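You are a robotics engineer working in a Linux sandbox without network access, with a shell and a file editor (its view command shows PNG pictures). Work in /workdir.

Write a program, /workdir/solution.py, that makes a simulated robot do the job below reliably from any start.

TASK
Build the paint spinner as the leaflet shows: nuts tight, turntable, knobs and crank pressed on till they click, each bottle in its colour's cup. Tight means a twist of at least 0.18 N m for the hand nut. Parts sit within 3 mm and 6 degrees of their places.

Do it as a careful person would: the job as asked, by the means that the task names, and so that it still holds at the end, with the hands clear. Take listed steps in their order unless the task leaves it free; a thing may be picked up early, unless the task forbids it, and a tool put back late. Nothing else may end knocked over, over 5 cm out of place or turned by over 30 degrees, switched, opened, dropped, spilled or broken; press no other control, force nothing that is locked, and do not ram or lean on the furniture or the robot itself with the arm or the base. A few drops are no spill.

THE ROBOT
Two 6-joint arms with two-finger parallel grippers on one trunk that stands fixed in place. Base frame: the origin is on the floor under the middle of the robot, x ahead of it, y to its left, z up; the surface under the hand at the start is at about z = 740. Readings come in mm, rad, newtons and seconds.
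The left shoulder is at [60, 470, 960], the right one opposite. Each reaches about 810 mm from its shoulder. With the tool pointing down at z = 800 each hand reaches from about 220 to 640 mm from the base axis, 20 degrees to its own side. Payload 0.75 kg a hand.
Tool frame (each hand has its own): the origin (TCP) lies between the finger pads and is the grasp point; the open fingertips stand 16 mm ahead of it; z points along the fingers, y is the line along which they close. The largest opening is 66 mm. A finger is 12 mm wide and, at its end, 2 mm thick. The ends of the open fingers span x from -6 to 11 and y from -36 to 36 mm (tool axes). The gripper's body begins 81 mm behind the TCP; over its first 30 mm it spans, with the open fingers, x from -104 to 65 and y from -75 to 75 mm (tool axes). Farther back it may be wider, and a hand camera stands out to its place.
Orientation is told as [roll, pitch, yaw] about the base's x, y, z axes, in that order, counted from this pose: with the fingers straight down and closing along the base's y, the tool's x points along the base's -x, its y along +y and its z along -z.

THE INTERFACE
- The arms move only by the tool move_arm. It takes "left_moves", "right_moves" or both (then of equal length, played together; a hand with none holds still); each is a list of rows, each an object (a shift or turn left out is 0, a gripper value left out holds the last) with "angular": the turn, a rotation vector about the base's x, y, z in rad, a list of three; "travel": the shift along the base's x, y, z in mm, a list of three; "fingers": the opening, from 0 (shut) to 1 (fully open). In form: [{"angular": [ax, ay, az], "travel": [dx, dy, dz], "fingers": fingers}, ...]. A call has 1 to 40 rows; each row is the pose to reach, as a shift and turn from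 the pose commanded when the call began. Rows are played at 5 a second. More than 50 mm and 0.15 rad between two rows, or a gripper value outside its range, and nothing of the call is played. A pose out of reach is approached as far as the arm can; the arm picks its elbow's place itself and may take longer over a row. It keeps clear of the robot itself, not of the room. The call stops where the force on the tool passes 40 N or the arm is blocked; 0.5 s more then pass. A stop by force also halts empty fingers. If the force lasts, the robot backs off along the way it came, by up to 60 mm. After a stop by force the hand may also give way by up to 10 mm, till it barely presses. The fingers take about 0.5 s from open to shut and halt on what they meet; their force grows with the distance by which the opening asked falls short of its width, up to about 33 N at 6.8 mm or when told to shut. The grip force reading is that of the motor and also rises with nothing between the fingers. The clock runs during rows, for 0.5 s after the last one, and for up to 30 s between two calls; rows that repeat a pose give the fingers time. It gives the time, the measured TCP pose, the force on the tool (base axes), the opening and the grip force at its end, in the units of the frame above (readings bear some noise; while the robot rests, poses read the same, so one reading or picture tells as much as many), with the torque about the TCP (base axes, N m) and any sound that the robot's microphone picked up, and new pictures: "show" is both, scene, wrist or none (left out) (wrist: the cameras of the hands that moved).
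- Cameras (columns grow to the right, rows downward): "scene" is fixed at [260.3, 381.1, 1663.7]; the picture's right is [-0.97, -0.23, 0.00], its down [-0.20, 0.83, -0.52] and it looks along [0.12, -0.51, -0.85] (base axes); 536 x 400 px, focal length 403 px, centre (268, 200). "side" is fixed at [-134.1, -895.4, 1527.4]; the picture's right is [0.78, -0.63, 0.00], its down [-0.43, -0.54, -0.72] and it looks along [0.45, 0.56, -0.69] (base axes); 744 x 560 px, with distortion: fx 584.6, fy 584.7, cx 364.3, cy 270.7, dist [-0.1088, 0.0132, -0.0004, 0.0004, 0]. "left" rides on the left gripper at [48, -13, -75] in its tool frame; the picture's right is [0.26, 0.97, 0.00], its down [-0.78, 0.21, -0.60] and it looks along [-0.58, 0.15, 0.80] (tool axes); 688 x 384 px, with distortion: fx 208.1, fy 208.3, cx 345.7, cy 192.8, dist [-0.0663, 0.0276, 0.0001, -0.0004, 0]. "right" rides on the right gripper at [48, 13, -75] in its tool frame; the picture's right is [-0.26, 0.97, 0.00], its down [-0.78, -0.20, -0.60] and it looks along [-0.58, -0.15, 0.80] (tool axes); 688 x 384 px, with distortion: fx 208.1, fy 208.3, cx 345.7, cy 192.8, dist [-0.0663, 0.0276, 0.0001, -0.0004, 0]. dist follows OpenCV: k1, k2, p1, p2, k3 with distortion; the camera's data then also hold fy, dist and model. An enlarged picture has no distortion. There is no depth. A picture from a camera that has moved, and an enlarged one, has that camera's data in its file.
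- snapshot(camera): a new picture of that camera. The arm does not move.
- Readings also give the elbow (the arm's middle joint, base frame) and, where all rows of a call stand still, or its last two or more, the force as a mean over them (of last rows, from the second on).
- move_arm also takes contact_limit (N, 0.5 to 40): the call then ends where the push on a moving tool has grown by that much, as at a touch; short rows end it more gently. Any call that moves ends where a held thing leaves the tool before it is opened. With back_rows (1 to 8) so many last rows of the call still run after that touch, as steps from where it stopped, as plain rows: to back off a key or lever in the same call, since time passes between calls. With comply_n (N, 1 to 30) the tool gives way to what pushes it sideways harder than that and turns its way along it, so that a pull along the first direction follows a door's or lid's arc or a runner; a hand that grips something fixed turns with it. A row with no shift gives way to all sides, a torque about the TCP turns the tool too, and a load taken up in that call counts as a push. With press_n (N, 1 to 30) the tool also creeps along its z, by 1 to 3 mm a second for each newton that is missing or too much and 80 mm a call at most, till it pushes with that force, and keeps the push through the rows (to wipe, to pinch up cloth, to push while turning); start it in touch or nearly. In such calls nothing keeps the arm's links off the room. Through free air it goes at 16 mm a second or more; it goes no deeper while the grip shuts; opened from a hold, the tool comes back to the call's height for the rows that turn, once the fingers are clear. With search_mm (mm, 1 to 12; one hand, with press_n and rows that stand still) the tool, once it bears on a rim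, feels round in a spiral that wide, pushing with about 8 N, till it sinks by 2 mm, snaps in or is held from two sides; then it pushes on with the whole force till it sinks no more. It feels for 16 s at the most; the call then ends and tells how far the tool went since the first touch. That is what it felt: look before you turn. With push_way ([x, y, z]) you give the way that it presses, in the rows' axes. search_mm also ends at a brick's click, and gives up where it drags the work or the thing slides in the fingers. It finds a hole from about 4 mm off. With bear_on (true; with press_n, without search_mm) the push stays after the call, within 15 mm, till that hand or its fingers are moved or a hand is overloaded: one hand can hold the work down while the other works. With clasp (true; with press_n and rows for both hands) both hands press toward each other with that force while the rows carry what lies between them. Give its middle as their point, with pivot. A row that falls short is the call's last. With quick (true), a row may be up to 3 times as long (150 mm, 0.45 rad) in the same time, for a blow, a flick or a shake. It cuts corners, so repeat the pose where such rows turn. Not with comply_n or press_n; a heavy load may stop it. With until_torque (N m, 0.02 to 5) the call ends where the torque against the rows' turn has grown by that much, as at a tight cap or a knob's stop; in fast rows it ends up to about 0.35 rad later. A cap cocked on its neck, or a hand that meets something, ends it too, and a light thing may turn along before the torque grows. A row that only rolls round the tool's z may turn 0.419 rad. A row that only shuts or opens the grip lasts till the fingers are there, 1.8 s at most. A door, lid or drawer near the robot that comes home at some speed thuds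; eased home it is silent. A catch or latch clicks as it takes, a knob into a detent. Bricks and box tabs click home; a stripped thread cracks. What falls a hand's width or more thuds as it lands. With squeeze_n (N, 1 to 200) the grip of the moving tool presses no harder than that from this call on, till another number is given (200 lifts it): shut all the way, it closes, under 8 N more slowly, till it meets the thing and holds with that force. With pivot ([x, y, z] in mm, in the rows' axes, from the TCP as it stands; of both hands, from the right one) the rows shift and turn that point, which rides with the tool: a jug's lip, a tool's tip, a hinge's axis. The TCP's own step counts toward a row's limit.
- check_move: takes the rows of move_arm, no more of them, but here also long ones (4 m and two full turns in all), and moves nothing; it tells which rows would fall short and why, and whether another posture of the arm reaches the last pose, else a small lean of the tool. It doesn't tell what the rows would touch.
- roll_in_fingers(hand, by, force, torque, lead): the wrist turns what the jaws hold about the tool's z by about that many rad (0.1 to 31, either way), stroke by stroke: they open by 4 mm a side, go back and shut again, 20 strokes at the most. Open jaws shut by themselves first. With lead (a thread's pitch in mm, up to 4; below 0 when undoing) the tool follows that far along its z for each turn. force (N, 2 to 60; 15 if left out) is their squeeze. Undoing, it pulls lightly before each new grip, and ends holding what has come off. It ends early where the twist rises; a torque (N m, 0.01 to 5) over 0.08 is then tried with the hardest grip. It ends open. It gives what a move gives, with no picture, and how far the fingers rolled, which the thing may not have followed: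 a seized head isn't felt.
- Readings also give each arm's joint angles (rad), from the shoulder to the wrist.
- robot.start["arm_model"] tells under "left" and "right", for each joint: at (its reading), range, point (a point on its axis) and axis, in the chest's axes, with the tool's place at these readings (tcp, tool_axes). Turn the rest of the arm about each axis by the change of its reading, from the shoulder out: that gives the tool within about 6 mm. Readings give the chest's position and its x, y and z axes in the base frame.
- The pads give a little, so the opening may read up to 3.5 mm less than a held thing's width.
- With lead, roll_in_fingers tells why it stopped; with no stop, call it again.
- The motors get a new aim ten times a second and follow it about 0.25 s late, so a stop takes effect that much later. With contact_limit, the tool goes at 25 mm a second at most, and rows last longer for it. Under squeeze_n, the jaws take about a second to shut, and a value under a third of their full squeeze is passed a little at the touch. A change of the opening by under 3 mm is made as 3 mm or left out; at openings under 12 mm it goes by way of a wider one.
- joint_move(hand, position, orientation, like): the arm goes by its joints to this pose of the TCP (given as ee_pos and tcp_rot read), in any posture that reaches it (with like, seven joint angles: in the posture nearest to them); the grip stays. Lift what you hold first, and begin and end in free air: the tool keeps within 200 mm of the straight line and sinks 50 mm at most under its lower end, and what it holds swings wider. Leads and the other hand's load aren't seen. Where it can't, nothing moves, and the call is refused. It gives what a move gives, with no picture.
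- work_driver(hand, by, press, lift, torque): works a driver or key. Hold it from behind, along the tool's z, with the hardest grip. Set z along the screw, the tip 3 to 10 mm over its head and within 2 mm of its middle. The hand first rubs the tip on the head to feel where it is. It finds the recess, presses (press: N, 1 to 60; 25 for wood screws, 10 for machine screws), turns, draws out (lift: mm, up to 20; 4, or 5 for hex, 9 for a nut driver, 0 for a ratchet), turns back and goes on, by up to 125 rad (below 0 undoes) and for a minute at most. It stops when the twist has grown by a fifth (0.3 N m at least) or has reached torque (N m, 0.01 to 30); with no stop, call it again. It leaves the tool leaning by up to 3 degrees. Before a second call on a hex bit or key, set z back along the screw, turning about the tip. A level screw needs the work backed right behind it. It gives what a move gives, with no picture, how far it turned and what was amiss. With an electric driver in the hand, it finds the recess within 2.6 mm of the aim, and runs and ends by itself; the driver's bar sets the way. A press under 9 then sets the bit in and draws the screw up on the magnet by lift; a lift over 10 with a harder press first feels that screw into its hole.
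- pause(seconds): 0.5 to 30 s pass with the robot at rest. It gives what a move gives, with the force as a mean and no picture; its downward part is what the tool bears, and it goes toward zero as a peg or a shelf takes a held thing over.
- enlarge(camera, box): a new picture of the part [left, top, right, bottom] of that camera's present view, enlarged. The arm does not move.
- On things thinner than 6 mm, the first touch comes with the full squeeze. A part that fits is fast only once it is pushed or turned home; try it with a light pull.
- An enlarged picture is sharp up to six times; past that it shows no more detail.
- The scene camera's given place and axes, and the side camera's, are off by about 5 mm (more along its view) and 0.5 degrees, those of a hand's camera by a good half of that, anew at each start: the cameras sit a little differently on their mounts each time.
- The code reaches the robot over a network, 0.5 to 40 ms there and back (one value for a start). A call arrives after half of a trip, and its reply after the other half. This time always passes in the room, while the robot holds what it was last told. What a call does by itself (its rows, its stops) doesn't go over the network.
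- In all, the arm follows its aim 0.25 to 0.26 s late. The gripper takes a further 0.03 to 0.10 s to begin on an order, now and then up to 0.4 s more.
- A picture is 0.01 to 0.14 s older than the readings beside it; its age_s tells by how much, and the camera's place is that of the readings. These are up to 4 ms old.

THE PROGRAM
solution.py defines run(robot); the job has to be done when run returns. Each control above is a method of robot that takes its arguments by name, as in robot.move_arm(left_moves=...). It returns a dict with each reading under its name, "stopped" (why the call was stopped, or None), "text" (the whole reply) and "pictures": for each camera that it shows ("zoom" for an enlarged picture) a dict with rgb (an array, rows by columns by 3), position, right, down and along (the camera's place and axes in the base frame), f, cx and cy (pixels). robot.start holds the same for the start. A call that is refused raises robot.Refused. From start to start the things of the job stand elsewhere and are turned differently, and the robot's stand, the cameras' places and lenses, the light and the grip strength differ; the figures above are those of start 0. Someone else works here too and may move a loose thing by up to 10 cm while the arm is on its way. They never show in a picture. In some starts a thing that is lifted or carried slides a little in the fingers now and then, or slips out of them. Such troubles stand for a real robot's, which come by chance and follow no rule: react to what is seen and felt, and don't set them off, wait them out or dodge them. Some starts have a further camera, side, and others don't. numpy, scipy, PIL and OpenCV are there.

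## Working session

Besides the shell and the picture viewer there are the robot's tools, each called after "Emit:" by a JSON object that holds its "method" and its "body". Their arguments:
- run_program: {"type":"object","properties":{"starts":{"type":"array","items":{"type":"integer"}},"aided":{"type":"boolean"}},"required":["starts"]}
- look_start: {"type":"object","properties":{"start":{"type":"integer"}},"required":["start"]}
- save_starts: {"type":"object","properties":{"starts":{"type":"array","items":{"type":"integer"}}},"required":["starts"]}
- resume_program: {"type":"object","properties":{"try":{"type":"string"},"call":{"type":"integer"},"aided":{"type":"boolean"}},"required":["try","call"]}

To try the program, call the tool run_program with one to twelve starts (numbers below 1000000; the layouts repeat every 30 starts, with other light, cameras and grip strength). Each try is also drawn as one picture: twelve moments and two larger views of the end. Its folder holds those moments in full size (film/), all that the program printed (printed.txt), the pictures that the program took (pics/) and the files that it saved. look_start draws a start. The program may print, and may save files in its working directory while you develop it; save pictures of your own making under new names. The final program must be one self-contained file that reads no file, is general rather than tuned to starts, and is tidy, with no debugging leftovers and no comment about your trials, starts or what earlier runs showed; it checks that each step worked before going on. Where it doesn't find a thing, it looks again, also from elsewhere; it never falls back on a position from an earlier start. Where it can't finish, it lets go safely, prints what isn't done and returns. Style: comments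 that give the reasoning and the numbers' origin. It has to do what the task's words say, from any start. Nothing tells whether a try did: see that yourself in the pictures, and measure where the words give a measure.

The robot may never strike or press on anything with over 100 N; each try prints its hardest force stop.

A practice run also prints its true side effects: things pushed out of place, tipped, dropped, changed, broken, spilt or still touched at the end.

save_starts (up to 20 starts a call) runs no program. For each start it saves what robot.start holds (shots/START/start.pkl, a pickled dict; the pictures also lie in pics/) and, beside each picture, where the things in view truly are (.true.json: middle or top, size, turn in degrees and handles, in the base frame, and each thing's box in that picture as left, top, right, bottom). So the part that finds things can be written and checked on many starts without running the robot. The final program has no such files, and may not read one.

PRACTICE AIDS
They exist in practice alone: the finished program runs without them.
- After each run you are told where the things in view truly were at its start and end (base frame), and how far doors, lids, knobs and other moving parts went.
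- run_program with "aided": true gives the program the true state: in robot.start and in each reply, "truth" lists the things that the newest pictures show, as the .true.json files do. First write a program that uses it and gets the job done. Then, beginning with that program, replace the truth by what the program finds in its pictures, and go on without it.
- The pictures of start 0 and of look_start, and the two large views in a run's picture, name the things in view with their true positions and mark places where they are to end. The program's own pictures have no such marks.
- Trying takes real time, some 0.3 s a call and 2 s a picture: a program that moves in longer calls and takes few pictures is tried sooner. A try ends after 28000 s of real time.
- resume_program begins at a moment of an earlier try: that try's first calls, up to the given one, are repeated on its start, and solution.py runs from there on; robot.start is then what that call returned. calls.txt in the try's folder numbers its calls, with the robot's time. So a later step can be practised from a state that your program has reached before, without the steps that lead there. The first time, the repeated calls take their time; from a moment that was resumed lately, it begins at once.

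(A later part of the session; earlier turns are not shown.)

```bash
cd /workdir && cat build.sh lint.py; cat src/a_geom.py src/e_cal.py src/f_start.py; grep -n "note(\|overlay(" src/*.py | grep -v "^src/l_job" 
```

```text
#!/bin/bash
# usage: build.sh [experiment files...]
cd /workdir; cat $(cat src/ORDER) "$@" > solution.py; python3 -m py_compile solution.py && python3 lint.py && wc -l solution.py
import sys,symtable,builtins,ast
f=sys.argv[1] if len(sys.argv)>1 else 'solution.py';src=open(f).read();top=symtable.symtable(src,f,'exec')
G={s.get_name() for s in top.get_symbols() if s.is_assigned() or s.is_imported() or s.is_namespace()}|set(dir(builtins))
used=set()
def walk(t):
    for s in t.get_symbols():
        if s.is_referenced() and (s.is_global() or t is top):
            used.add(s.get_name())
            if s.get_name() not in G: print('undefined',s.get_name(),'in',t.get_name())
    for c in t.get_children(): walk(c)
walk(top)
if len(sys.argv)>2:
    print('unused globals',sorted(G-used-set(dir(builtins))))
    T=ast.parse(src);attrs={n.attr for n in ast.walk(T) if isinstance(n,ast.Attribute) and isinstance(n.ctx,ast.Load)}
    print('unused methods',[m.name for c in T.body if isinstance(c,ast.ClassDef) for m in c.body if isinstance(m,ast.FunctionDef) and m.name not in attrs and not m.name.startswith('__')])
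import copy
from functools import cache, cached_property
from itertools import product
from typing import NamedTuple

import cv2
import numpy as np
from scipy.spatial.transform import Rotation


# ---------------------------------------------------------------------------------------------
# Poses are 4 x 4 matrices in mm. A twist is (turn in rad, shift in mm).
# ---------------------------------------------------------------------------------------------

UPWARD = np.array([0.0, 0.0, 1.0])


def rx(a):
    c, s = np.cos(a), np.sin(a)
    return np.array([[1, 0, 0], [0, c, -s], [0, s, c]])


def ry(a):
    c, s = np.cos(a), np.sin(a)
    return np.array([[c, 0, s], [0, 1, 0], [-s, 0, c]])


def rz(a):
    c, s = np.cos(a), np.sin(a)
    return np.array([[c, -s, 0], [s, c, 0], [0, 0, 1]])


def rot(vector):
    return cv2.Rodrigues(np.array(vector, float))[0]


def rotvec(R):
    return Rotation.from_matrix(R[:3, :3]).as_rotvec()


def pose(R=None, p=(0, 0, 0)):
    M = np.eye(4)
    if R is not None:
        M[:3, :3] = R
    M[:3, 3] = p
    return M


def shift(x=0.0, y=0.0, z=0.0):
    return pose(None, (x, y, z))


def inv(M):
    return pose(M[:3, :3].T, -M[:3, :3].T @ M[:3, 3])


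def apply(M, X):
    return np.asarray(X) @ M[:3, :3].T + M[:3, 3]


def from_twist(d):
    return pose(rot(d[:3]), d[3:])


def to_twist(M):
    return np.r_[rotvec(M), M[:3, 3]]


def adjoint(M):
    """Turns a small twist given in the frame M into the same motion in the parent frame."""
    R, (x, y, z) = M[:3, :3], M[:3, 3]
    A = np.zeros((6, 6))
    A[:3, :3] = A[3:, 3:] = R
    A[3:, :3] = np.array([[0, -z, y], [z, 0, -x], [-y, x, 0]]) @ R
    return A


def unit(v):
    v = np.asarray(v, float)
    return v / np.maximum(np.linalg.norm(v, axis=-1, keepdims=True), 1e-12)


def wrap(a, period=2 * np.pi):
    return (a + period / 2) % period - period / 2


def heading(v):
    return np.arctan2(v[1], v[0])


def swing(a, b):
    """The smallest turn that takes the direction a to b."""
    axis = np.cross(a, b)
    return rot(unit(axis) * np.arctan2(np.linalg.norm(axis), np.dot(a, b)))


def tilt_of(M):
    return np.arccos(np.clip(M[2, 2], -1, 1))


def raised(M, height):
    return shift(z=height) @ M


def offset(M, d):
    return shift(*d) @ M


SPIN = np.radians(15)
SPINS = np.array([pose(rz(k * SPIN)) for k in range(24)])


# ---------------------------------------------------------------------------------------------
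# Calibration. The hands lie some degrees off their readings because each joint's zero is off.
# Sightings of the base from many postures give these zeros and the cameras' places on the hands.
# ---------------------------------------------------------------------------------------------

JOINT_SCATTER = 0.0009      # rad: what a joint's reading errs by, beyond its zero


def calibrate(arms, sightings, base):
    """Sets the arms' offsets and mounts and returns the base's pose, by least squares. A sighting
    is a view, the base's pose in that camera and that pose's covariance in the camera's axes."""
    sigma = np.r_[np.tile([0.05] * 6 + [0.006] * 3 + [3.0] * 3, len(arms)), 10, 1e3, 1e3]
    misfits = []
    for _ in range(6):
        state = np.r_[np.concatenate([np.r_[a.offset, to_twist(inv(a.told_mount) @ a.mount)] for a in arms]), 0, 0, 0]
        H, g, misfits = np.diag(sigma ** -2.0), -state / sigma ** 2, []
        for view, seen, covariance in sightings:
            arm, k = view.arm, 12 * arms.index(view.arm)
            tool = forward(arm.side, view.q + arm.offset)
            camera = tool @ arm.mount
            M, R = camera @ seen, camera[:3, :3]
            joints = adjoint(pose(None, tool[:3, 3] - M[:3, 3])) @ jacobian(arm.side, view.q + arm.offset)
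            J = np.zeros((6, len(sigma)))
            J[:, k:k + 6], J[:, k + 6:k + 12] = joints, adjoint(pose(R, camera[:3, 3] - M[:3, 3]))
            J[2:5, -3:] = -np.eye(3)
            axes, miss = np.kron(np.eye(2), R), difference(M, base)
            W = np.linalg.inv(axes @ covariance @ axes.T + joints @ joints.T * JOINT_SCATTER ** 2)
            misfits.append(miss @ W @ miss)
            W /= 1 + misfits[-1] / 30                   # a false sighting counts for little
            H += J.T @ W @ J
            g -= J.T @ W @ miss
        d = np.linalg.solve(H, g)
        for k, arm in zip((0, 12), arms):
            arm.offset = arm.offset + d[k:k + 6]
            arm.mount = arm.mount @ from_twist(d[k + 6:k + 12])
        base = moved(base, np.r_[0, 0, d[-3:], 0])
    return base, np.array(misfits), np.sqrt(np.diag(np.linalg.inv(H)))


def sight_base(view, base):
    """A sighting of the base from its expected pose, which may be 7 degrees off; or None."""
    loose = belief(0.1, 25)
    for M in (base, swing_into_place(view, BASE, base, 0.13)):
        M, information = fit([view], BASE, M, loose)
        edges, colours, share = agreement(view, BASE, M)
        if edges > 0.5 and colours > 0.4 and share > 0.4:
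            axes = np.kron(np.eye(2), view.pose[:3, :3])
            return view, inv(view.pose) @ M, axes.T @ np.linalg.inv(information + loose / 100) @ axes
    return None


def spot_base(view):
    """A sighting of the base from its plate's colour alone, or None."""
    found = []
    mask = cv2.morphologyEx((view.colour("plate") > 0.5).astype(np.uint8), cv2.MORPH_OPEN, np.ones((5, 5)))
    for outline in cv2.findContours(mask & (1 - view.hidden), cv2.RETR_EXTERNAL, cv2.CHAIN_APPROX_NONE)[0]:
        middle, sides, angle = cv2.minAreaRect(view.at_height(outline[:, 0], PLATE)[:, :2].astype(np.float32))
        if 220 < max(sides) < 420 and 120 < min(sides) < 240:
            for half_turn in (0, 180):
                yaw = np.radians(angle + half_turn + 90 * (sides[0] < sides[1]))
                found.append(sight_base(view, pose(rz(yaw), (*middle, PLATE))))
    found = [sighting for sighting in found if sighting]
    return max(found, key=lambda s: sum(agreement(view, BASE, view.pose @ s[1])[:2]), default=None)


def looking_from(arm, wrist, X, roll):
    """Joint angles with the wrist at that place and the camera on X."""
    R = swing(-UPWARD, unit(X - wrist)) @ hand_axes(heading(X - SHOULDER[arm.side]) + roll)
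    for _ in range(4):
        R = swing(R @ CLEAR_SIGHT, unit(X - wrist - R @ (arm.mount[:3, 3] + (0, 0, HAND)))) @ R
    return arm.joints_for(pose(R, wrist + R[:, 2] * HAND))


def within_range(q):
    return ((q > JOINT_LOW) & (q < JOINT_HIGH)).all(-1)


# Where the wrist goes for the calibration, well above all things on the table: its distance from
# the shoulder, its bearing from the base's (toward the robot's middle), its height and the hand's roll.
CALIBRATION_POSES = [(330, 0, 1130, 0), (450, 0.25, 1170, -0.7), (230, 0.1, 1120, -1.6), (380, -0.1, 1260, -2.4),
                     (300, -0.6, 1130, -0.6), (470, 0, 1220, 0), (430, -0.25, 1150, 0.9), (250, -0.45, 1200, 1.9),
                     (420, 0, 1290, 2.5), (280, 0.4, 1230, 0.6)]
PARKED = {"right": np.array([-0.5, -0.5, 1.9, 0, 1.6, 0]), "left": np.array([0.5, -0.5, 1.9, 0, 1.6, 0])}


class Failure(Exception):
    """A step that can't be done."""


def find_base(arm, views):
    """Looks over the table from high up till the base shows."""
    for bearing, reach in ((0.5, 480), (0.9, 560), (0.1, 480), (0.5, 680), (0.5, 330), (1.2, 560), (-0.3, 480)):
        way = rz(bearing)[:, 0]
        X = np.r_[(SHOULDER[arm.side] + way * reach)[:2], PLATE]
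        arm.swing_to(looking_from(arm, SHOULDER[arm.side] + way * 0.6 * reach + (0, 0, 340), X, 0), WIDE_OPEN)
        view = arm.look(X, 520)
        view.note_wood()
        views.append(view)
        sighting = spot_base(view)
        if sighting:
            M = view.pose @ sighting[1]
            return pose(rz(heading(M[:3, 0])), (*M[:2, 3], PLATE))
    raise Failure("the base wasn't found")


def calibrate_arms(arms, views):
    """Finds the base, calibrates both arms on it and returns its pose."""
    right, left = arms
    left.swing_to(PARKED["left"], WIDE_OPEN)
    base, sightings = find_base(right, views), []
    for arm, inward in ((right, 1), (left, -1)):
        count = len(sightings)
        bearing = heading(base[:3, 3] - SHOULDER[arm.side])
        for reach, swung, height, roll in CALIBRATION_POSES:
            wrist = np.r_[(SHOULDER[arm.side] + rz(bearing + inward * swung)[:, 0] * reach)[:2], height]
            q = looking_from(arm, wrist, base[:3, 3], roll)
            if within_range(q):
                arm.swing_to(q)
                view = arm.look(base[:3, 3], 300)
                view.note_wood()
                views.append(view)
                sighting = sight_base(view, base)
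                view.maps.clear()
                if sighting:
                    sightings.append(sighting)
                    base = calibrate(arms, sightings, base)[0]
        if len(sightings) < count + 4:
            raise Failure(f"the {arm.side} hand's camera couldn't be calibrated")
        arm.mount_doubt = 1.2
        arm.swing_to(PARKED[arm.side])
    for view in views:
        view.update()
    return base
src/j_bench.py:182:        note("ends", seen)
```

```bash
cd /workdir && sed -n '1,19p' src/c_parts.py; sed -n '70,149p' src/c_parts.py | cut -c1-150; sed -n '1,15p;64,142p' src/h_room.py
```

```text
# ---------------------------------------------------------------------------------------------
# The kit. Sizes (mm) and colours were measured in the hand cameras' pictures. A part's frame has
# its origin in the middle of its foot and z along its axis.
# ---------------------------------------------------------------------------------------------

TABLE, MAT, PLATE = 740.0, 746.0, 749.0     # heights of the table, the parts' mats and the base's top
WOOD = np.array([160, 135, 98], np.float32)     # the table's colour, by which the cameras are balanced
HUES = {        # hue and its half width in degrees, least saturation
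    "red": (358, 12, 0.34), "orange": (24, 7, 0.56), "yellow": (49, 8, 0.52), "green": (125, 22, 0.3),
    "teal": (175, 14, 0.3), "blue": (215, 15, 0.36), "purple": (268, 16, 0.26), "pink": (340, 11, 0.22),
}


def ramp(x, zero, one):
    return np.clip((x - zero) / (one - zero), 0, 1)



def nut_shape():
    shape = Shape().teeth(12, [(12, 3.08), (12.8, 0.3)], 4.4, 14.2, "black")
    shape.lathe([(12.3, 4.4), (12.3, 13.9)], "black", skip=(0, 1)).lathe([(0, 0), (8, 0), (8, 4.4)], "black", skip=(1, 2))
    return shape.lathe([(5, 14.9), (3.25, 14.9), (3.25, 12)], "black", skip=(0, 2))


def bottle_shape(colour):
    return (Shape().lathe([(0, 0), (11, 0), (11.9, 1), (11.9, 46), (7.6, 51.7)], colour, skip=(4,))
            .lathe([(7.6, 51.7), (7.6, 61), (4, 61), (1.9, 75), (0, 75)], "white"))


BASE, FITTINGS = fittings(Shape().sheet(154.7, 84.8, "plate")), fittings(Shape())
SHAPES = {
    "base": BASE,
    "crank gear": Shape().teeth(30, WHEEL, 2.2, 10, "red")
    .lathe([(9.3, 10), (9.3, 50.6), (8.7, 51.2)] + rod(6, 51.2, 60, 0.8), "red"),
    "double gear": Shape().teeth(30, WHEEL, 13.5, 21.2, "yellow")
    .lathe([(9.85, 21.2), (9.85, 32.7), (3.2, 32.7), (3.2, 21.2)], "yellow", skip=(3,))
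    .lathe([(0, 0), (11.5, 0), (11.5, 13.5)], "yellow", skip=(1, 2)),
    "spindle": Shape().teeth(10, PINION, 11.9, 21.8, "blue").lathe([(0, 0), (10.4, 0), (10.4, 11.9)], "blue", skip=(2,))
    .lathe([(7.95, 21.8), (7.95, 52.9), (7.35, 53.5)] + rod(5.4, 53.5, 63.8, 0.8), "blue"),
    "spacer": Shape().lathe([(3.4, 0), (8.6, 0), (9, 0.5), (9, 33.3), (8.6, 33.8), (3.4, 33.8), (3.4, 0)], "white", skip=(2, 3)),
    "bridge": bridge_shape(),
    "nut": nut_shape(),
    "guard": Shape().lathe([(13.6, 0), (67.6, 0), (75.1, 44), (71.9, 44), (65.2, 3), (13.6, 3), (13.6, 0)], "teal"),
    "turntable": Shape().lathe([(0, 0), (38, 0), (38, 3), (8.75, 3), (8, 20.7), (0, 20.7)], "purple"),
    "dish": Shape().lathe([(9.5, 0.3), (40.9, 0), (54.3, 14), (40.7, 0.6), (9.5, 0.3)], "white", skip=(1,)),
    "knob": Shape().lathe([(0, 0), (18.05, 0), (18.05, 2), (13, 2), (13, 20.6), (12.05, 22.55), (0, 22.55)], "pink"),
    "crank": Shape().lathe([(0, 0)] + rod(10.55, 0, 16.6, 1), "orange").block((8, -7.55, 0), (35.9, 7.55, 8.3), "orange")
    .lathe(rod(4, 8.3, 21, 0.6), "orange", (THROW, 0)),
    "grip": Shape().lathe([(4.6, 8), (4.6, 0), (6.9, 0), (7.85, 1), (7.85, 25.4), (6.8, 27.4), (0, 27.4)], "black", skip=(0,)),
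    **{colour + " bottle": bottle_shape(colour) for colour in CUPS},
}


# The ways in which each part can rest, as turns from upright about its y (or x) in degrees: the
# faces of its convex hull that have its centre of mass above them.
RESTS = {
    "crank gear": [0], "double gear": [0], "spindle": [0, 105], "spacer": [0, 90], "bridge": [0, (18, 0), (-18, 0)],
    "nut": [0, 35], "guard": [0], "turntable": [0], "dish": [0], "knob": [0, 104], "crank": [0, (90, 0), (-90, 0)],
    "grip": [0, 90], **{colour + " bottle": [0, 90] for colour in CUPS},
}
NOT_ROUND = ("bridge", "crank")
KIT = list(RESTS) + ["spacer", "nut"]


def resting(kind, rest, yaw, place):
    """The pose of a part that rests so, with its middle over the place."""
    shape = SHAPES[kind]
    about_x, about_y = np.radians(rest if isinstance(rest, tuple) else (0, rest))
    R = rz(yaw) @ ry(about_y) @ rx(about_x)
    return pose(R, place - np.r_[(R @ shape.middle)[:2], (shape.points @ R[2]).min()])


# A finger's sections, from its silhouettes in the other hand's camera: z, least and greatest x,
# and how far it reaches outward from its pad. Then the rest of the hand, as boxes.
TIP = 16.0
SPLAY = 0.1         # the inner faces part by so much a side for each mm from the tip
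FINGER = np.array([(TIP, -6, 8, 2.5), (6, -7, 11, 6.5), (-14, -14, 15, 15.5), (-34, -22, 20, 23.5),
                   (-49, -28, 28, 26), (-70, -21, 21, 27)])
HAND_BOXES = [((-35, -78, -97), (25, 78, -71)), ((40, -24, -90), (65, 24, -69)), ((-42, -28, -132), (20, 28, -71)),
              ((-118, -28, -125), (-85, 28, -93)), ((-85, -28, -130), (-42, 28, -103)), ((-42, -42, -230), (42, 42, -143))]


def finger_points(opening, heights):
    """Points round both fingers at these values of the tool's z."""
    low, high, thick = (np.interp(-np.asarray(heights), -FINGER[:, 0], FINGER[:, k]) for k in (1, 2, 3))
    inner = SPLAY * (TIP - np.asarray(heights))
    ring = [np.c_[low + (high - low) * along, opening / 2 + inner + (thick - inner) * out, heights]
            for along in (0, 0.33, 0.67, 1) for out in (0, 0.5, 1) if along in (0, 1) or out != 0.5]
    return np.concatenate(ring), np.concatenate(ring) * (1, -1, 1)


def finger_shape(opening):
    shape = Shape()
    for (z1, *_), (z0, low, high, thick) in zip(FINGER[:-1], FINGER[1:]):
        inner, outer = opening / 2 + SPLAY * (TIP - z1), opening / 2 + thick
        shape.block((low, inner, z0), (high, outer, z1), "black").block((low, -outer, z0), (high, -inner, z1), "black")
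    return shape


# ---------------------------------------------------------------------------------------------
# A map of the table, and of how much room there is above it.
# ---------------------------------------------------------------------------------------------

CELL, MAP_CORNER, MAP_SIZE = 2.0, np.array([40.0, -1100]), (460, 850)
MAP_PLACES = MAP_CORNER + np.stack(np.indices(MAP_SIZE), -1) * CELL
CHART_HEIGHT = 752.0        # every loose part has some of its colour at about this height
PEG_TOP = 758.0             # the wooden pegs on the mats
UNSEEN = 1000.0             # nothing on the table is higher than the leaflet, at 985
STAND, ARM_FOOT = (186, 610, 840), 100      # a front corner of the robot's stand; the radius of each arm's foot
LEVELS = np.r_[740:752:1, 752:790:2, 790:860:4, 860:1020:15].astype(float)


def laid_flat(view, image, z):
    """A view's image on the map's grid, as if all that it shows lay at this height."""
    return cv2.warpPerspective((image * (1 - view.hidden)).astype(np.float32), map_to_picture(view, z),
                               MAP_SIZE[::-1], flags=cv2.INTER_LINEAR | cv2.WARP_INVERSE_MAP)


def colour_chart(views, colours):
    """For each colour, the share of the views that show it at each cell. Tall things that only
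    look like parts, such as the leaflet's drawings, fall on other cells in each view."""
    seen, chart = 0, dict.fromkeys(colours, 0)
    for view in views:
        seen = seen + laid_flat(view, 1, CHART_HEIGHT)
        for colour in colours:
            chart[colour] = chart[colour] + laid_flat(view, view.colour(colour), CHART_HEIGHT)
        view.maps.clear()
    return {colour: total / np.maximum(seen, 2.5) for colour, total in chart.items()}


def height_map(views, chart, parts):
    """The heights of all but the parts. Nothing stands in the way of a ray that ends on bare
    table, on a mat or on a known part; two views have to agree on that."""
    steps = np.array([CHART_HEIGHT, 765, 780, 800, 825, 855, 900, 950])
    passes = np.zeros((len(steps),) + MAP_SIZE, np.float32)
    mats = patch_areas(chart["mat"] > 0.5) > 5000               # the leaflet has small patches of their grey
    near_mats = (distance_to(mats) < 25).astype(np.float32)
    for view in views:
        mat = view.colour("mat") * cv2.warpPerspective(near_mats, map_to_picture(view, MAT), tuple(view.size))
        bare = (view.colour("wood") + mat > 0.4).astype(np.uint8)
        for part in parts:
            outline = cv2.convexHull(np.clip(view.project(part.points[::3]), -2e4, 2e4).astype(np.int32))
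            cv2.polylines(cv2.fillConvexPoly(bare, outline, 1), [outline], True, 1, 7)
        specks = np.ones((int(9 * view.f / (view.eye[2] - TABLE)) | 1,) * 2)        # paint, print and borders
        bare = cv2.morphologyEx(cv2.morphologyEx(bare, cv2.MORPH_OPEN, np.ones((3, 3))), cv2.MORPH_CLOSE, specks)
        passes += np.maximum.accumulate([laid_flat(view, bare, z) for z in steps])
        view.maps.clear()
    heights = np.r_[steps, UNSEEN][(passes < 1.5).sum(0)].astype(np.float32)
    wood = patch_areas(chart["wood"] > 0.3)
    pegs = (wood > 0) & (wood < 1200) & ~np.any([footprint(part.points) for part in parts], axis=0)
    low = np.where(distance_to(mats) < distance_to(wood >= 1200) + CELL, np.where(pegs, PEG_TOP, MAT), TABLE)
    laid_out = np.concatenate([MAP_PLACES[mats]] + [part.points[::20, :2] for part in parts])
    across = np.linalg.eigh(np.cov(laid_out.T))[1][:, 0]
    across *= np.sign(across[0])
    in_front = MAP_PLACES @ across < np.percentile(laid_out @ across, 20)       # the table's edge and the gap before it
    heights = np.where((heights == CHART_HEIGHT) | in_front | (distance_to(mats) < 12), low, heights).astype(np.float32)
    heights[(abs(MAP_PLACES) < STAND[:2]).all(-1)] = STAND[2]
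    for shoulder in SHOULDER.values():
        cv2.circle(heights, [int(k) for k in cells(shoulder)[::-1]], int(ARM_FOOT / CELL), UNSEEN, -1)
    return heights


def with_margin(X, margin):
    return np.c_[X, np.broadcast_to(margin, len(X))]


@cache
def hand_points(opening):
    """Points on the hand, each with the margin that it needs: rows of x, y, z, margin."""
    fingers = np.concatenate(finger_points(opening, np.r_[16:-20:-3, -20:-71:-8]))
    body = [with_margin(box_points(low, high, spacing), spacing / 2)
            for (low, high), spacing in zip(HAND_BOXES, (14, 9, 18, 14, 18, 20))]
    return np.concatenate([with_margin(fingers, 1 + 0.05 * (TIP - fingers[:, 2]))] + body)


class Room:
    """Tells how far points are, sideways, from whatever is higher than they."""

    def __init__(self, heights, parts):
        self.heights = heights.copy()
        for part in parts:
            X = part.points
            np.maximum.at(self.heights, cells(X), np.maximum(X[:, 2], heights[cells(X)] + 1))   # it may have been seen too low
        self.field = np.zeros((len(LEVELS) + 1,) + MAP_SIZE, np.uint8)      # in quarters of a mm
        for k, level in enumerate(LEVELS):
            self.field[k + 1] = np.minimum(4 * distance_to(self.heights > level), 255)

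    def clearance(self, poses, points):
        """The least room round the points, beyond their margins, at each of the poses."""
        X = points[:, :3] @ np.swapaxes(poses[:, :3, :3], 1, 2) + poses[:, None, :3, 3]
        level = np.searchsorted(LEVELS, X[..., 2] - points[:, 3] + 1)     # the fingertips may just touch the table
```

```bash
cd /workdir && cat build.sh && cat lint.py | head -50 && grep -n "note(\|overlay(" src/*.py | cut -c1-220
```

```text
#!/bin/bash
# usage: build.sh [experiment files...]
cd /workdir; cat $(cat src/ORDER) "$@" > solution.py; python3 -m py_compile solution.py && python3 lint.py && wc -l solution.py
import sys,symtable,builtins,ast
f=sys.argv[1] if len(sys.argv)>1 else 'solution.py';src=open(f).read();top=symtable.symtable(src,f,'exec')
G={s.get_name() for s in top.get_symbols() if s.is_assigned() or s.is_imported() or s.is_namespace()}|set(dir(builtins))
used=set()
def walk(t):
    for s in t.get_symbols():
        if s.is_referenced() and (s.is_global() or t is top):
            used.add(s.get_name())
            if s.get_name() not in G: print('undefined',s.get_name(),'in',t.get_name())
    for c in t.get_children(): walk(c)
walk(top)
if len(sys.argv)>2:
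    print('unused globals',sorted(G-used-set(dir(builtins))))
    T=ast.parse(src);attrs={n.attr for n in ast.walk(T) if isinstance(n,ast.Attribute) and isinstance(n.ctx,ast.Load)}
    print('unused methods',[m.name for c in T.body if isinstance(c,ast.ClassDef) for m in c.body if isinstance(m,ast.FunctionDef) and m.name not in attrs and not m.name.startswith('__')])
src/j_bench.py:182:        note("ends", seen)
src/l_job.py:39:            note("pecked", tried, height)
src/l_job.py:53:        note("sunk", height, (arm.tool - goal)[:2, 3])
src/l_job.py:59:                note("searched", left())
src/l_job.py:78:                    note("turned", left())
src/l_job.py:91:            note("collar", collar, seen_at(0), seen_at(step.entry))
src/l_job.py:100:            note("sunk", self.sink(arm, goal, 1), (arm.tool - goal)[:2, 3])
src/l_job.py:112:        note("pressed", arm.force, arm.clicks)
src/l_job.py:162:            note("draw base", reach(0), reach(place - self.base.middle), place - self.base.middle)
src/l_job.py:190:            note("seen on seat", merit, miss[3:], np.degrees(miss[:3]), np.array([t[0] for t in tried])); overlay(view, [(shape, M)], "seat " + part.kind, others)
src/l_job.py:211:        note("over", (arm.tool - goal)[:3, 3], np.degrees(difference(arm.tool, goal)[:3]))
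src/l_job.py:223:            note("insert:", mishap)
src/l_job.py:297:        note("wrench", angle, np.array(twists))
src/l_job.py:303:        note("strokes", arm.side, np.degrees(tilt_of(hold @ pose(DOWN))), hold[:3, 3], start, end)
src/l_job.py:319:                note("gripped", (arm.tool - tool(first))[:3, 3], arm.width)
src/l_job.py:328:                    note("stroke", turned, arm.twist_about(frame[:3, 3]), arm.width, (arm.tool @ inv(hold) - frame)[:3, 3], arm.force)
src/l_job.py:330:                note("mishap", mishap)
src/l_job.py:364:                    note("make way", other.kind, move.arm.side, move.stop[:3, 3])
src/l_job.py:378:            note("plan", step.kind, move.cost, move.arm.side, np.degrees(tilt_of(part.M)), np.degrees(tilt_of(move.hold @ pose(DOWN))),
src/l_job.py:432:                note("mishap", mishap)
```

```bash
cd /workdir && wc -l src/*.py && sed -n 1,60p src/a_geom.py && cat exp/dbg.py | head -120 && cat exp/e7.py
```

```text
   110 src/a_geom.py
   182 src/b_shape.py
   262 src/c_arm.py
   149 src/c_parts.py
   267 src/d_see.py
    85 src/e_cal.py
    50 src/f_start.py
   132 src/g_find.py
   143 src/h_room.py
   217 src/i_plan.py
   209 src/j_bench.py
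   230 src/k_hands.py
   494 src/l_job.py
  2530 total
import copy
from functools import cache, cached_property
from itertools import product
from typing import NamedTuple

import cv2
import numpy as np
from scipy.spatial.transform import Rotation


# ---------------------------------------------------------------------------------------------
# Poses are 4 x 4 matrices in mm. A twist is (turn in rad, shift in mm).
# ---------------------------------------------------------------------------------------------

UPWARD = np.array([0.0, 0.0, 1.0])


def rx(a):
    c, s = np.cos(a), np.sin(a)
    return np.array([[1, 0, 0], [0, c, -s], [0, s, c]])


def ry(a):
    c, s = np.cos(a), np.sin(a)
    return np.array([[c, 0, s], [0, 1, 0], [-s, 0, c]])


def rz(a):
    c, s = np.cos(a), np.sin(a)
    return np.array([[c, -s, 0], [s, c, 0], [0, 0, 1]])


def rot(vector):
    return cv2.Rodrigues(np.array(vector, float))[0]


def rotvec(R):
    return Rotation.from_matrix(R[:3, :3]).as_rotvec()


def pose(R=None, p=(0, 0, 0)):
    M = np.eye(4)
    if R is not None:
        M[:3, :3] = R
    M[:3, 3] = p
    return M


def shift(x=0.0, y=0.0, z=0.0):
    return pose(None, (x, y, z))


def inv(M):
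    return pose(M[:3, :3].T, -M[:3, :3].T @ M[:3, 3])


def apply(M, X):
    return np.asarray(X) @ M[:3, :3].T + M[:3, 3]




import pickle,os,time,traceback
np.set_printoptions(precision=2,suppress=True,linewidth=2200)
LOG=open('log.txt','w');ST={'n':0,'t':0,'k':0}
def _f(a): return '%.2f'%a if isinstance(a,(float,np.floating)) else str(a)
def note(*a): LOG.write('# %d %.0fs '%(ST['n'],ST['t'])+' '.join(map(_f,a))+'\n');LOG.flush()
class Rec:
    def __init__(s,r): s.r=r;s.start=r.start;s.Refused=r.Refused;s.log=[];s.job=None
    def __getattr__(s,n):
        def f(**k):
            ST['n']+=1
            o=getattr(s.r,n)(**k);ST['t']=o.get('t',ST['t'])
            if n!='enlarge':
                h=k.get('hand') or ('left' if 'left_moves' in k else 'right');a=[x for x in s.job.arms if x.side==h][0]
                R=Rotation.from_euler("xyz",o[h+"_tcp_rot"]).as_matrix()@DOWN;M=forward(h,inverse(h,pose(R,o[h+'_ee_pos']))+a.offset)
                rows=k.get(h+'_moves',[]);opt={x:y for x,y in k.items() if not x.endswith('_moves') and x!='push_way'}
                known=('stop','t:','left_','right_','chest','left joints','right joints')
                extra=' | '.join(l for l in o['text'].split('\n') if l.strip() and not l.startswith(known))
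                fr=__import__('sys')._getframe(1);st=[]
                while fr and len(st)<6: st.append(fr.f_code.co_name);fr=fr.f_back
                st=[x for x in st if x not in('send','follow','move','run','carry_out','w')]
                LOG.write('%d %.0fs %s %s r%d %s p%s F%s M%s w%.1f g%.0f %s %s %s\n'%(ST['n'],ST['t'],h[0],'<'.join(st[:2]),len(rows),rows and np.round(rows[-1]['travel'],1),np.round(M[:3,3],1),np.round(o.get(h+'_mean force',o[h+'_force'])),np.array(o[h+'_moment']),o[h+'_grip_width'],o[h+'_finger_force'],opt or '',(o['stopped'] or '')[:110],extra[:420]));LOG.flush()
            s.log.append((n,k,{a:b for a,b in o.items() if a not in('pictures','truth')}));return o
        return f
def overlay(v,items,name,others=()):
    im=(np.clip(v.rgb*v.arm.balance,0,1)**0.8*255).astype(np.uint8)
    for sh,M in items:
        E=Edges(v,sh,M,others,spacing=7)
        for u,o in zip(E.uv,E.outline): cv2.circle(im,tuple(np.round(u*16).astype(int)),14,(0,255,0) if o else (0,255,255),-1,cv2.LINE_AA,4)
    ST['k']+=1;cv2.imwrite('o%04d_%03d_%s.jpg'%(ST['n'],ST['k'],name.replace(' ','_')),im[:,:,::-1])
_see=Bench.see
def w(self,views,part,*a,**k):
    M0=part.M;m=_see(self,views,part,*a,**k);d=difference(part.M,M0)
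    note('see',part.kind,__import__('sys')._getframe(1).f_code.co_name,m,'d',np.degrees(d[:3]),d[3:],'at',part.M[:3,3],'tilt',np.degrees(tilt_of(part.M)))
    overlay(views[0],[(part.shape,part.M)],part.kind,self.in_front(part));return m
Bench.see=w
_sb=Builder.see_base
def w(self,view,*a):
    M0=self.base.M
    try: m=_sb(self,view,*a)
    finally: overlay(view,[(BASE,self.base.M)],'base',self.in_front(self.base))
    d=difference(self.base.M,M0);note('see base',__import__('sys')._getframe(1).f_code.co_name,m,'d',np.degrees(d[:3]),d[3:]);return m
Builder.see_base=w
_sh=Builder.see_host
def w(self,arm,host,X):
    views=_sh(self,arm,host,X)
    if host is self.base: overlay(views[1],[(FITTINGS,self.base.M)],'pin',self.in_front(self.base))
    return views
Builder.see_host=w
ARMK=('offset','squeeze','command','told_mount','mount','mount_doubt','balance','woods','lens','q','width')
def checkpoint(job,name):
    th=job.things();car=lambda p:None if p.carrier is None else p.carrier.side if isinstance(p.carrier,Arm) else th.index(p.carrier)
    rest={k:v for k,v in vars(job).items() if k not in('robot','arms','right','left','base','parts','fitted','missed','misfits')}
    d=dict(n=ST['n'],arms=[{k:getattr(a,k) for k in ARMK} for a in job.arms],parts=[(p.kind,p.local,car(p)) for p in th],fitted={k:th.index(p) for k,p in job.fitted.items()},rest=rest)
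    import gzip;pickle.dump(d,gzip.open('ck_%s.pkl'%name,'wb',1));note('CHECKPOINT',name)
def drive(robot,job,first=0,last=99):
    for k,step in list(enumerate(job.steps()))[first:last]:
        try: checkpoint(job,str(k))
        except Exception: note('CHECKPOINT',k)
        try: job.carry_out(step)
        except Exception as e:
            note(traceback.format_exc());print(step.kind,repr(e)[:150])
            if any(a.load for a in job.arms) or k<6: break
    try: job.withdraw()
    except Exception: note(traceback.format_exc())
    pickle.dump(robot.log,open('log.pkl','wb'))
def resume(robot,run,k,last=99):
    robot=Rec(robot);robot.job=job=Job.__new__(Job);restore(job,f'/workdir/runs/{run}/ck_{k}.pkl',robot);drive(robot,job,k,last)
def restore(job,fn,robot):
    import gzip;d=pickle.load(gzip.open(fn,'rb'));job.robot=robot;job.arms=[]
    for side,e in zip(('right','left'),d['arms']):
        a=Arm.__new__(Arm);vars(a).update(e);a.robot,a.side,a.load,a.reply,a.clicks=robot,side,None,{'text':''},0;job.arms.append(a)
    job.right,job.left=job.arms;th=[Part(k,M) for k,M,_ in d['parts']]
    for p,(_,_,c) in zip(th,d['parts']):
        if isinstance(c,str): p.carrier=getattr(job,c);p.carrier.load=p
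        elif c is not None: p.carrier=th[c]
    job.base,job.parts=th[0],th[1:];job.fitted={k:th[i] for k,i in d['fitted'].items()};vars(job).update(d['rest']);ST['n']=d['n']
def run(robot):
    robot=Rec(robot);robot.job=job=Job(robot)
    job.survey();job.fitted['base']=job.base
    for p in job.parts: note('found',p.kind,p.middle,np.degrees(tilt_of(p.M)))
    print('parts',len(job.parts),'t',ST['t'])
    try: job.draw_base_near()
    except Exception: note(traceback.format_exc());print('draw failed')
    drive(robot,job)
```

```bash
cd /workdir && cat -n src/l_job.py | sed -n 1,260p
```

```text
     1	
     2	
     3	# ---------------------------------------------------------------------------------------------
     4	# The job.
     5	# ---------------------------------------------------------------------------------------------
     6	
     7	CLICKS = ("turntable", "knob", "crank", "grip")
     8	PECKED = ("grip", "bottle")         # a search that rubs would turn the crank, or tip a lightly held bottle
     9	SEATED = 3.5                        # heights are known to about 2 mm, and no part can stick under 6 mm
    10	SLID_OFF = 9.5                      # a hand that has strayed farther has left even the widest pin
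    11	ON_TEETH = 13.0                     # a gear that stands on another's teeth is 6 to 10 mm above its seat
    12	NUT_RUN, NUT_PITCH = 7.0, 1.0       # a nut drops on to its thread so far above its seat
    13	LAST_STROKE = 0.4                   # rad: so little that the base, should it turn along, stays in place
    14	TIGHT = 0.24                        # N m as read: the 0.18 asked for, and the 0.06 that the joints' friction may take
    15	HARDEST = 0.31                      # at a little more, the fingers slip over the nut's lobes
    16	EASY_REACH = 660.0                  # from a shoulder to a post: farther off, a nut gets under 90 degrees a stroke
    17	BASE_SHIFT = 32.0                   # leaves room, within the 50 mm allowed, for the base to wander during the work
    18	
    19	
    20	def longest_run(good):
    21	    """The start and the length of the longest stretch of true values round a ring."""
    22	    edges = np.flatnonzero(np.diff(np.r_[0, good, good, 0]))
    23	    return max(zip(edges[::2], edges[1::2] - edges[::2]), key=lambda run: run[1], default=(0, 0))
    24	
    25	
    26	class Job(Builder):
    27	    def __init__(self, robot):
    28	        super().__init__(robot)
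    29	        self.missed, self.misfits = [], []      # this step's grasps that failed, and its moves that didn't seat the part
    30	
    31	    def peck(self, arm, step, goal):
    32	        """Lowers the load at the likeliest places round the goal, one by one, till it enters.
    33	        Returns how far above the goal it is held up."""
    34	        places = np.c_[np.indices((17, 17)).reshape(2, -1).T / 2 - 4, np.zeros(17 ** 2)]
    35	        chance, aim = np.exp(-(places ** 2).sum(1) / (2 * 1.6 ** 2)), goal      # sight is good to about 1.6 mm
    36	        for _ in range(12):
    37	            tried = (arm.tool - goal)[:3, 3] * (1, 1, 0)
    38	            height = self.sink(arm, aim)
    39	            note("pecked", tried, height)
    40	            if height < step.entry - 5:
    41	                return height
    42	            chance *= 0.1 + ramp(np.linalg.norm(places - tried, axis=1), 0.5, 2)
    43	            aim = offset(goal, places[chance.argmax()])
    44	            arm.move(raised(aim, height + 13), 8)
    45	            arm.approach(raised(aim, height + 3), 10 * UPWARD, tries=2)
    46	        raise Mishap("won't go on")
    47	
    48	    def work_in(self, arm, step, goal):
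    49	        """Lowers the load toward its seat, and feels for the way on where it catches. A part that
    50	        has entered and then jams is only held crooked: it slides home as soon as it is let go."""
    51	        clicks, pecked = self.clicks(), step.kind.endswith(PECKED)
    52	        height = self.peck(arm, step, goal) if pecked else self.sink(arm, goal)
    53	        note("sunk", height, (arm.tool - goal)[:2, 3])
    54	        seat_level = goal[2, 3] + np.clip(height - step.entry, 0, 4)        # a touch on the rim tells that best
    55	        left = lambda: arm.tool[2, 3] - seat_level
    56	        for _ in range(3):
    57	            if (before := left()) > step.free and not pecked:
    58	                arm.feel_round(3)
    59	                note("searched", left())
    60	                if aside(arm.tool, goal) > SLID_OFF:
    61	                    raise Mishap("has slid off")
    62	            if left() > before - 1.5:
    63	                break
    64	        if height > step.free and left() > step.entry - 20 and self.clicks() == clicks:
    65	            self.check_load(arm)            # the hand also sinks when its load swings between the pads
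    66	            if tilt_of(arm.load.M) > 0.14:
    67	                raise Mishap("has tipped in the fingers")
    68	        if left() > max(step.free, step.entry - 8):
    69	            raise Mishap("won't go on")
    70	        if step.kind in MESHING:
    71	            seat = pose(goal[:3, :3], raised(arm.tool, -left())[:3, 3]) @ arm.load.local
    72	            for turn in np.radians((12, -12, 18, 6, -6)):
    73	                if SEATED < left() < ON_TEETH:
    74	                    turned = seat @ pose(rz(turn)) @ inv(arm.load.local)
    75	                    arm.move(raised(arm.tool, 4), 4)            # else the other gear would turn along
    76	                    arm.move(raised(turned, left()), 8)
    77	                    self.sink(arm, turned)
    78	                    note("turned", left())
    79	
    80	    def lower_guard(self, arm, step, goal):
    81	        """The guard tilts in the fingers sooner than hold the hand up, so only sight tells where
    82	        it is: the spindle, and with it the collar, shows through its hole."""
    83	        guard, hover = arm.load, step.entry + 3
    84	        self.sink(arm, raised(goal, hover), 0)
    85	        for attempt in range(4):
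    86	            self.check_load(arm)
    87	            view = arm.look(guard.M[:3, 3], 70)
    88	            self.see_rider(view, self.fitted["spindle"])
    89	            eye, collar = apply(inv(guard.M), [view.eye, apply(self.base.M, (SPINDLE_X, PIN_Y, BRIDGE_TOP + step.entry))])
    90	            seen_at = lambda z: collar + (eye - collar) * (z - collar[2]) / (eye - collar)[2]
    91	            note("collar", collar, seen_at(0), seen_at(step.entry))
    92	            if attempt and np.linalg.norm(seen_at(step.entry)[:2]) < 2.2:
    93	                return
    94	            target = apply(guard.M, seen_at(0) if attempt else collar)      # a guard that isn't down lies on the collar
    95	            if attempt:
    96	                arm.move(raised(goal, hover + 5), 6)
    97	                self.check_load(arm)
    98	            goal = offset(goal, (target - (goal @ guard.local)[:3, 3]) * (1, 1, 0))
    99	            arm.approach(raised(goal, hover), 8 * UPWARD, within=0.6)
   100	            note("sunk", self.sink(arm, goal, 1), (arm.tool - goal)[:2, 3])
   101	        raise Mishap("won't go on")
   102	
   103	    def press(self, arm, clicks):
   104	        """Pushes down ever harder till there are more clicks than these, or the robot would soon stop."""
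   105	        start = arm.tool
   106	        for force in (12, 17, 21, 24, 27, 29, 31, 31):
   107	            if self.clicks() > clicks:
   108	                break
   109	            if gap(arm.tool, start)[0] > SLID_OFF + 3:      # it also has a little way to go down
   110	                raise Mishap("has slid off")
   111	            arm.push(force)
   112	        note("pressed", arm.force, arm.clicks)
   113	        arm.bear(4)
   114	
   115	    def hover_over(self, part, X, depth, opening, closing=(0, 0, 0)):
   116	        """Takes the handier hand to above the place X on a part, if it can with its fingers closing along this
   117	        line, and measures that part. Returns the arm, and the tool's pose in which X lies so far ahead of the TCP."""
   118	        room, tools = self.room(part), np.array([pose(hand_axes(k * SPIN, lean), X) @ shift(-1, 0, -depth)
   119	                                                 for lean in (0, 0.17, 0.35, 0.52) for k in range(len(SPINS))])
   120	        costs = np.array([effort(arm, room, tools, opening) for arm in self.arms])
   121	        costs += 15 * (1 + tools[:, 2, 2]) - 6 * abs(tools[:, :3, 1] @ closing)
   122	        k, best = np.unravel_index(costs.argmin(), costs.shape)
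   123	        arm, hold = self.use(self.arms[k]), inv(part.M) @ tools[best]
   124	        self.travel(arm, raised(part.M @ hold, 35), WIDE_OPEN)
   125	        self.see_host(arm, part, X)
   126	        arm.fingers(opening, 33)
   127	        return arm, part.M @ hold
   128	
   129	    def press_with_tips(self, part, clicks):
   130	        """Presses on the middle of a part's top with shut fingers."""
   131	        X = part.shape.points
   132	        arm, goal = self.hover_over(part, apply(part.M, UPWARD * X[np.hypot(X[:, 0], X[:, 1]) < 3, 2].max()), TIP, 0)
   133	        arm.approach(raised(goal, 8), 10 * UPWARD)
   134	        self.sink(arm, goal, 6)
   135	        self.press(arm, clicks)
   136	        arm.move(raised(arm.tool, 35), 8)
   137	        arm.fingers(WIDE_OPEN)
   138	
   139	    def slide_base(self, place):
   140	        """Draws the bare base to a place. Its middle pin is slippery, so one finger has to be behind it."""
   141	        if np.linalg.norm(way := place - self.base.middle) < 8:
   142	            return
   143	        arm, goal = self.hover_over(self.base, apply(self.base.M, (DOUBLE_X, PIN_Y, PIN_TOP - 8)), 6, 24, unit(way))
   144	        arm.approach(raised(goal, 24), 10 * UPWARD, within=1.5, tries=2)
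   145	        arm.move(goal, 5)
   146	        arm.fingers(0)
   147	        if abs(arm.width - 5) > 3:
   148	            raise Mishap("wasn't between the fingers")
   149	        arm.move(offset(arm.tool, (place - self.base.middle) * (1, 1, 0)), 4)
   150	        arm.fingers(24)
   151	        arm.move(raised(arm.tool, 35), 8)
   152	        self.find_base_again(arm)
   153	
   154	    def draw_base_near(self):
   155	        """Where a post is nearly out of reach, slides the base a little nearer over bare table."""
   156	        posts, points = apply(self.base.M, [(x, PIN_Y, 0) for x in (-POST_X, POST_X)]), self.base.points
   157	        reach = lambda way: max(min(np.linalg.norm((X + way - shoulder)[:2]) for shoulder in SHOULDER.values()) for X in posts)
   158	        bare = distance_to(self.room(self.base).heights > TABLE) > 8
   159	        ways = [way for way in np.r_[SPINS[:, :3, 0], SPINS[:, :3, 0] / 2] * BASE_SHIFT if bare[cells(points + way)].all()]
   160	        if reach(0) > EASY_REACH and ways:
   161	            place = self.base.middle + min(ways + [0], key=reach)
   162	            note("draw base", reach(0), reach(place - self.base.middle), place - self.base.middle)
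   163	            self.persist("base", lambda: self.slide_base(place))
   164	
   165	    def seat_of(self, part, step):
   166	        """The pose of a part on its seat, turned as it is now; for a nut, at the top of its thread."""
   167	        turn = heading((inv(self.base.M) @ part.M)[:3, 0]) * (step.kind != "bridge")
   168	        return pose(self.base.M[:3, :3] @ rz(turn),
   169	                    apply(self.fitted[step.host].M, step.seat) + UPWARD * NUT_RUN * (step.kind == "nut"))
   170	
   171	    def height_seen(self, arm, part, step):
   172	        """How far above its seat a part is seen that the hand has let go; infinite if it isn't there.
   173	        The bridge may hang on either post, and its ends only show from farther up."""
   174	        shape, long = part.shape, step.kind == "bridge"
   175	        most = max((part.M - self.seat_of(part, step))[2, 3], 0)
   176	        for from_above in (False, True)[long:]:
   177	            if from_above:
   178	                self.look_from_above(self.use(arm), part.middle, 170 + shape.size / 3)
   179	                self.see_base(arm.look())
   180	                most = step.entry
   181	            seat, others, tried = self.seat_of(part, step), self.in_front(part), []
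   182	            view = arm.look(apply(raised(seat, most / 2), shape.middle), 1.1 * shape.size + 25 + most / 2)
   183	            for height, tip in product(np.arange(0, most + 2, 3), (0, -1, 1) if long else [0]):
   184	                guess = raised(seat, height) @ pose(ry(tip * min(height, most - height) / POST_X))
   185	                M = sharpen([view], shape, guess, belief((0.01, 0.01, 0.1), 1), others)
   186	                tried.append((merit_of([view], shape, M, others, 0.2) - 0.05 * (height > 0), M))
   187	            merit, M = max(tried, key=lambda t: t[0])
   188	            miss = difference(M, seat)
   189	            level = np.linalg.norm(miss[:2]) < (0.1 if long else min(0.1, 8 / shape.size))
   190	            note("seen on seat", merit, miss[3:], np.degrees(miss[:3]), np.array([t[0] for t in tried])); overlay(view, [(shape, M)], "seat " + part.kind, others)
   191	            if merit > FAIR_FIT and np.linalg.norm(miss[3:5]) < 3 and level:
   192	                part.put(M, self.base)
   193	                if miss[5] < SEATED or from_above:
   194	                    return miss[5]
   195	        return np.inf
   196	
   197	    def comes_free(self, arm):
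   198	        """Lifts the load a little, unless it has left the hand or sticks where it is."""
   199	        if arm.lost_load():
   200	            return False
   201	        before = arm.tool
   202	        arm.move(raised(before, 15), 5)
   203	        if arm.force[2] > -1.5 * TOUCH:
   204	            return True
   205	        arm.move(before, 5)
   206	        return False
   207	
   208	    def insert(self, arm, step):
   209	        """Brings the load on to its seat, or well on the way, and lets it go."""
   210	        goal, clicks = self.bring_over(arm, step), self.clicks()
   211	        note("over", (arm.tool - goal)[:3, 3], np.degrees(difference(arm.tool, goal)[:3]))
   212	        try:
   213	            if step.kind == "dish":
   214	                self.sink(arm, goal, 0.5)
   215	                self.check_load(arm)
   216	            elif step.kind == "guard":
   217	                self.lower_guard(arm, step, goal)
   218	            else:
   219	                self.work_in(arm, step, goal)
   220	            if step.kind in CLICKS:
   221	                self.press(arm, clicks)
   222	        except Mishap as mishap:
   223	            note("insert:", mishap)
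   224	            if self.clicks() == clicks and self.comes_free(arm):
   225	                raise
   226	        self.let_go(arm, self.base)
   227	
   228	    def bring_home(self, part, step, arm, hold, clicks):
   229	        """Checks that a part which has been let go is on its seat, and helps it on where it isn't."""
   230	        for attempt in range(4):
   231	            height = self.height_seen(arm, part, step)
   232	            if self.clicks() > clicks if step.kind in CLICKS and attempt < 2 else height < SEATED:
   233	                if step.kind in CLICKS and self.clicks() == clicks:
   234	                    print(f"The {step.kind} is pressed on and looks seated, but no click was heard.")
   235	                part.put(self.seat_of(part, step), self.base)
   236	                return
   237	            if height > step.entry or GRIPS[step.kind].radius or attempt == 3:
   238	                break
   239	            if step.kind in CLICKS:
   240	                self.press_with_tips(part, clicks)
   241	            else:
   242	                self.grasp(arm, part, hold)
   243	                self.work_in(arm, step._replace(free=SEATED) if attempt else step, raised(arm.tool, -height))
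   244	                self.let_go(arm, self.base)
   245	        part.put(part.M, None)
   246	        raise Mishap("isn't on its seat")
   247	
   248	    def clicks(self):
   249	        return sum(arm.clicks for arm in self.arms)
   250	
   251	    def stroke_for(self, nut, seat):
   252	        """The arm, the hold and the range of turns about the post that give a long and easy stroke."""
   253	        G, own = holds("nut")
   254	        G, room, options = raised(G, 2.5) @ shift(x=1), self.room(nut), []
   255	        poses = np.array([seat @ pose(rz(a)) for a in np.radians(range(0, 360, 5))])[None] @ G[:, None]
   256	        for arm in self.arms:
   257	            q = arm.joints_for(poses.reshape(-1, 4, 4)).reshape(len(G), -1, 6)
   258	            steady = (q[..., 1] < 1.15) & (q[..., 4] > 0.4)         # well off the shoulder's end and a straight wrist
   259	            efforts = np.where(steady, effort(arm, room, poses, opening_for("nut"), 40), np.inf)
   260	            for (hold, cost, ring), most in product(zip(G, own, efforts), (2.5, 4.5)):
```

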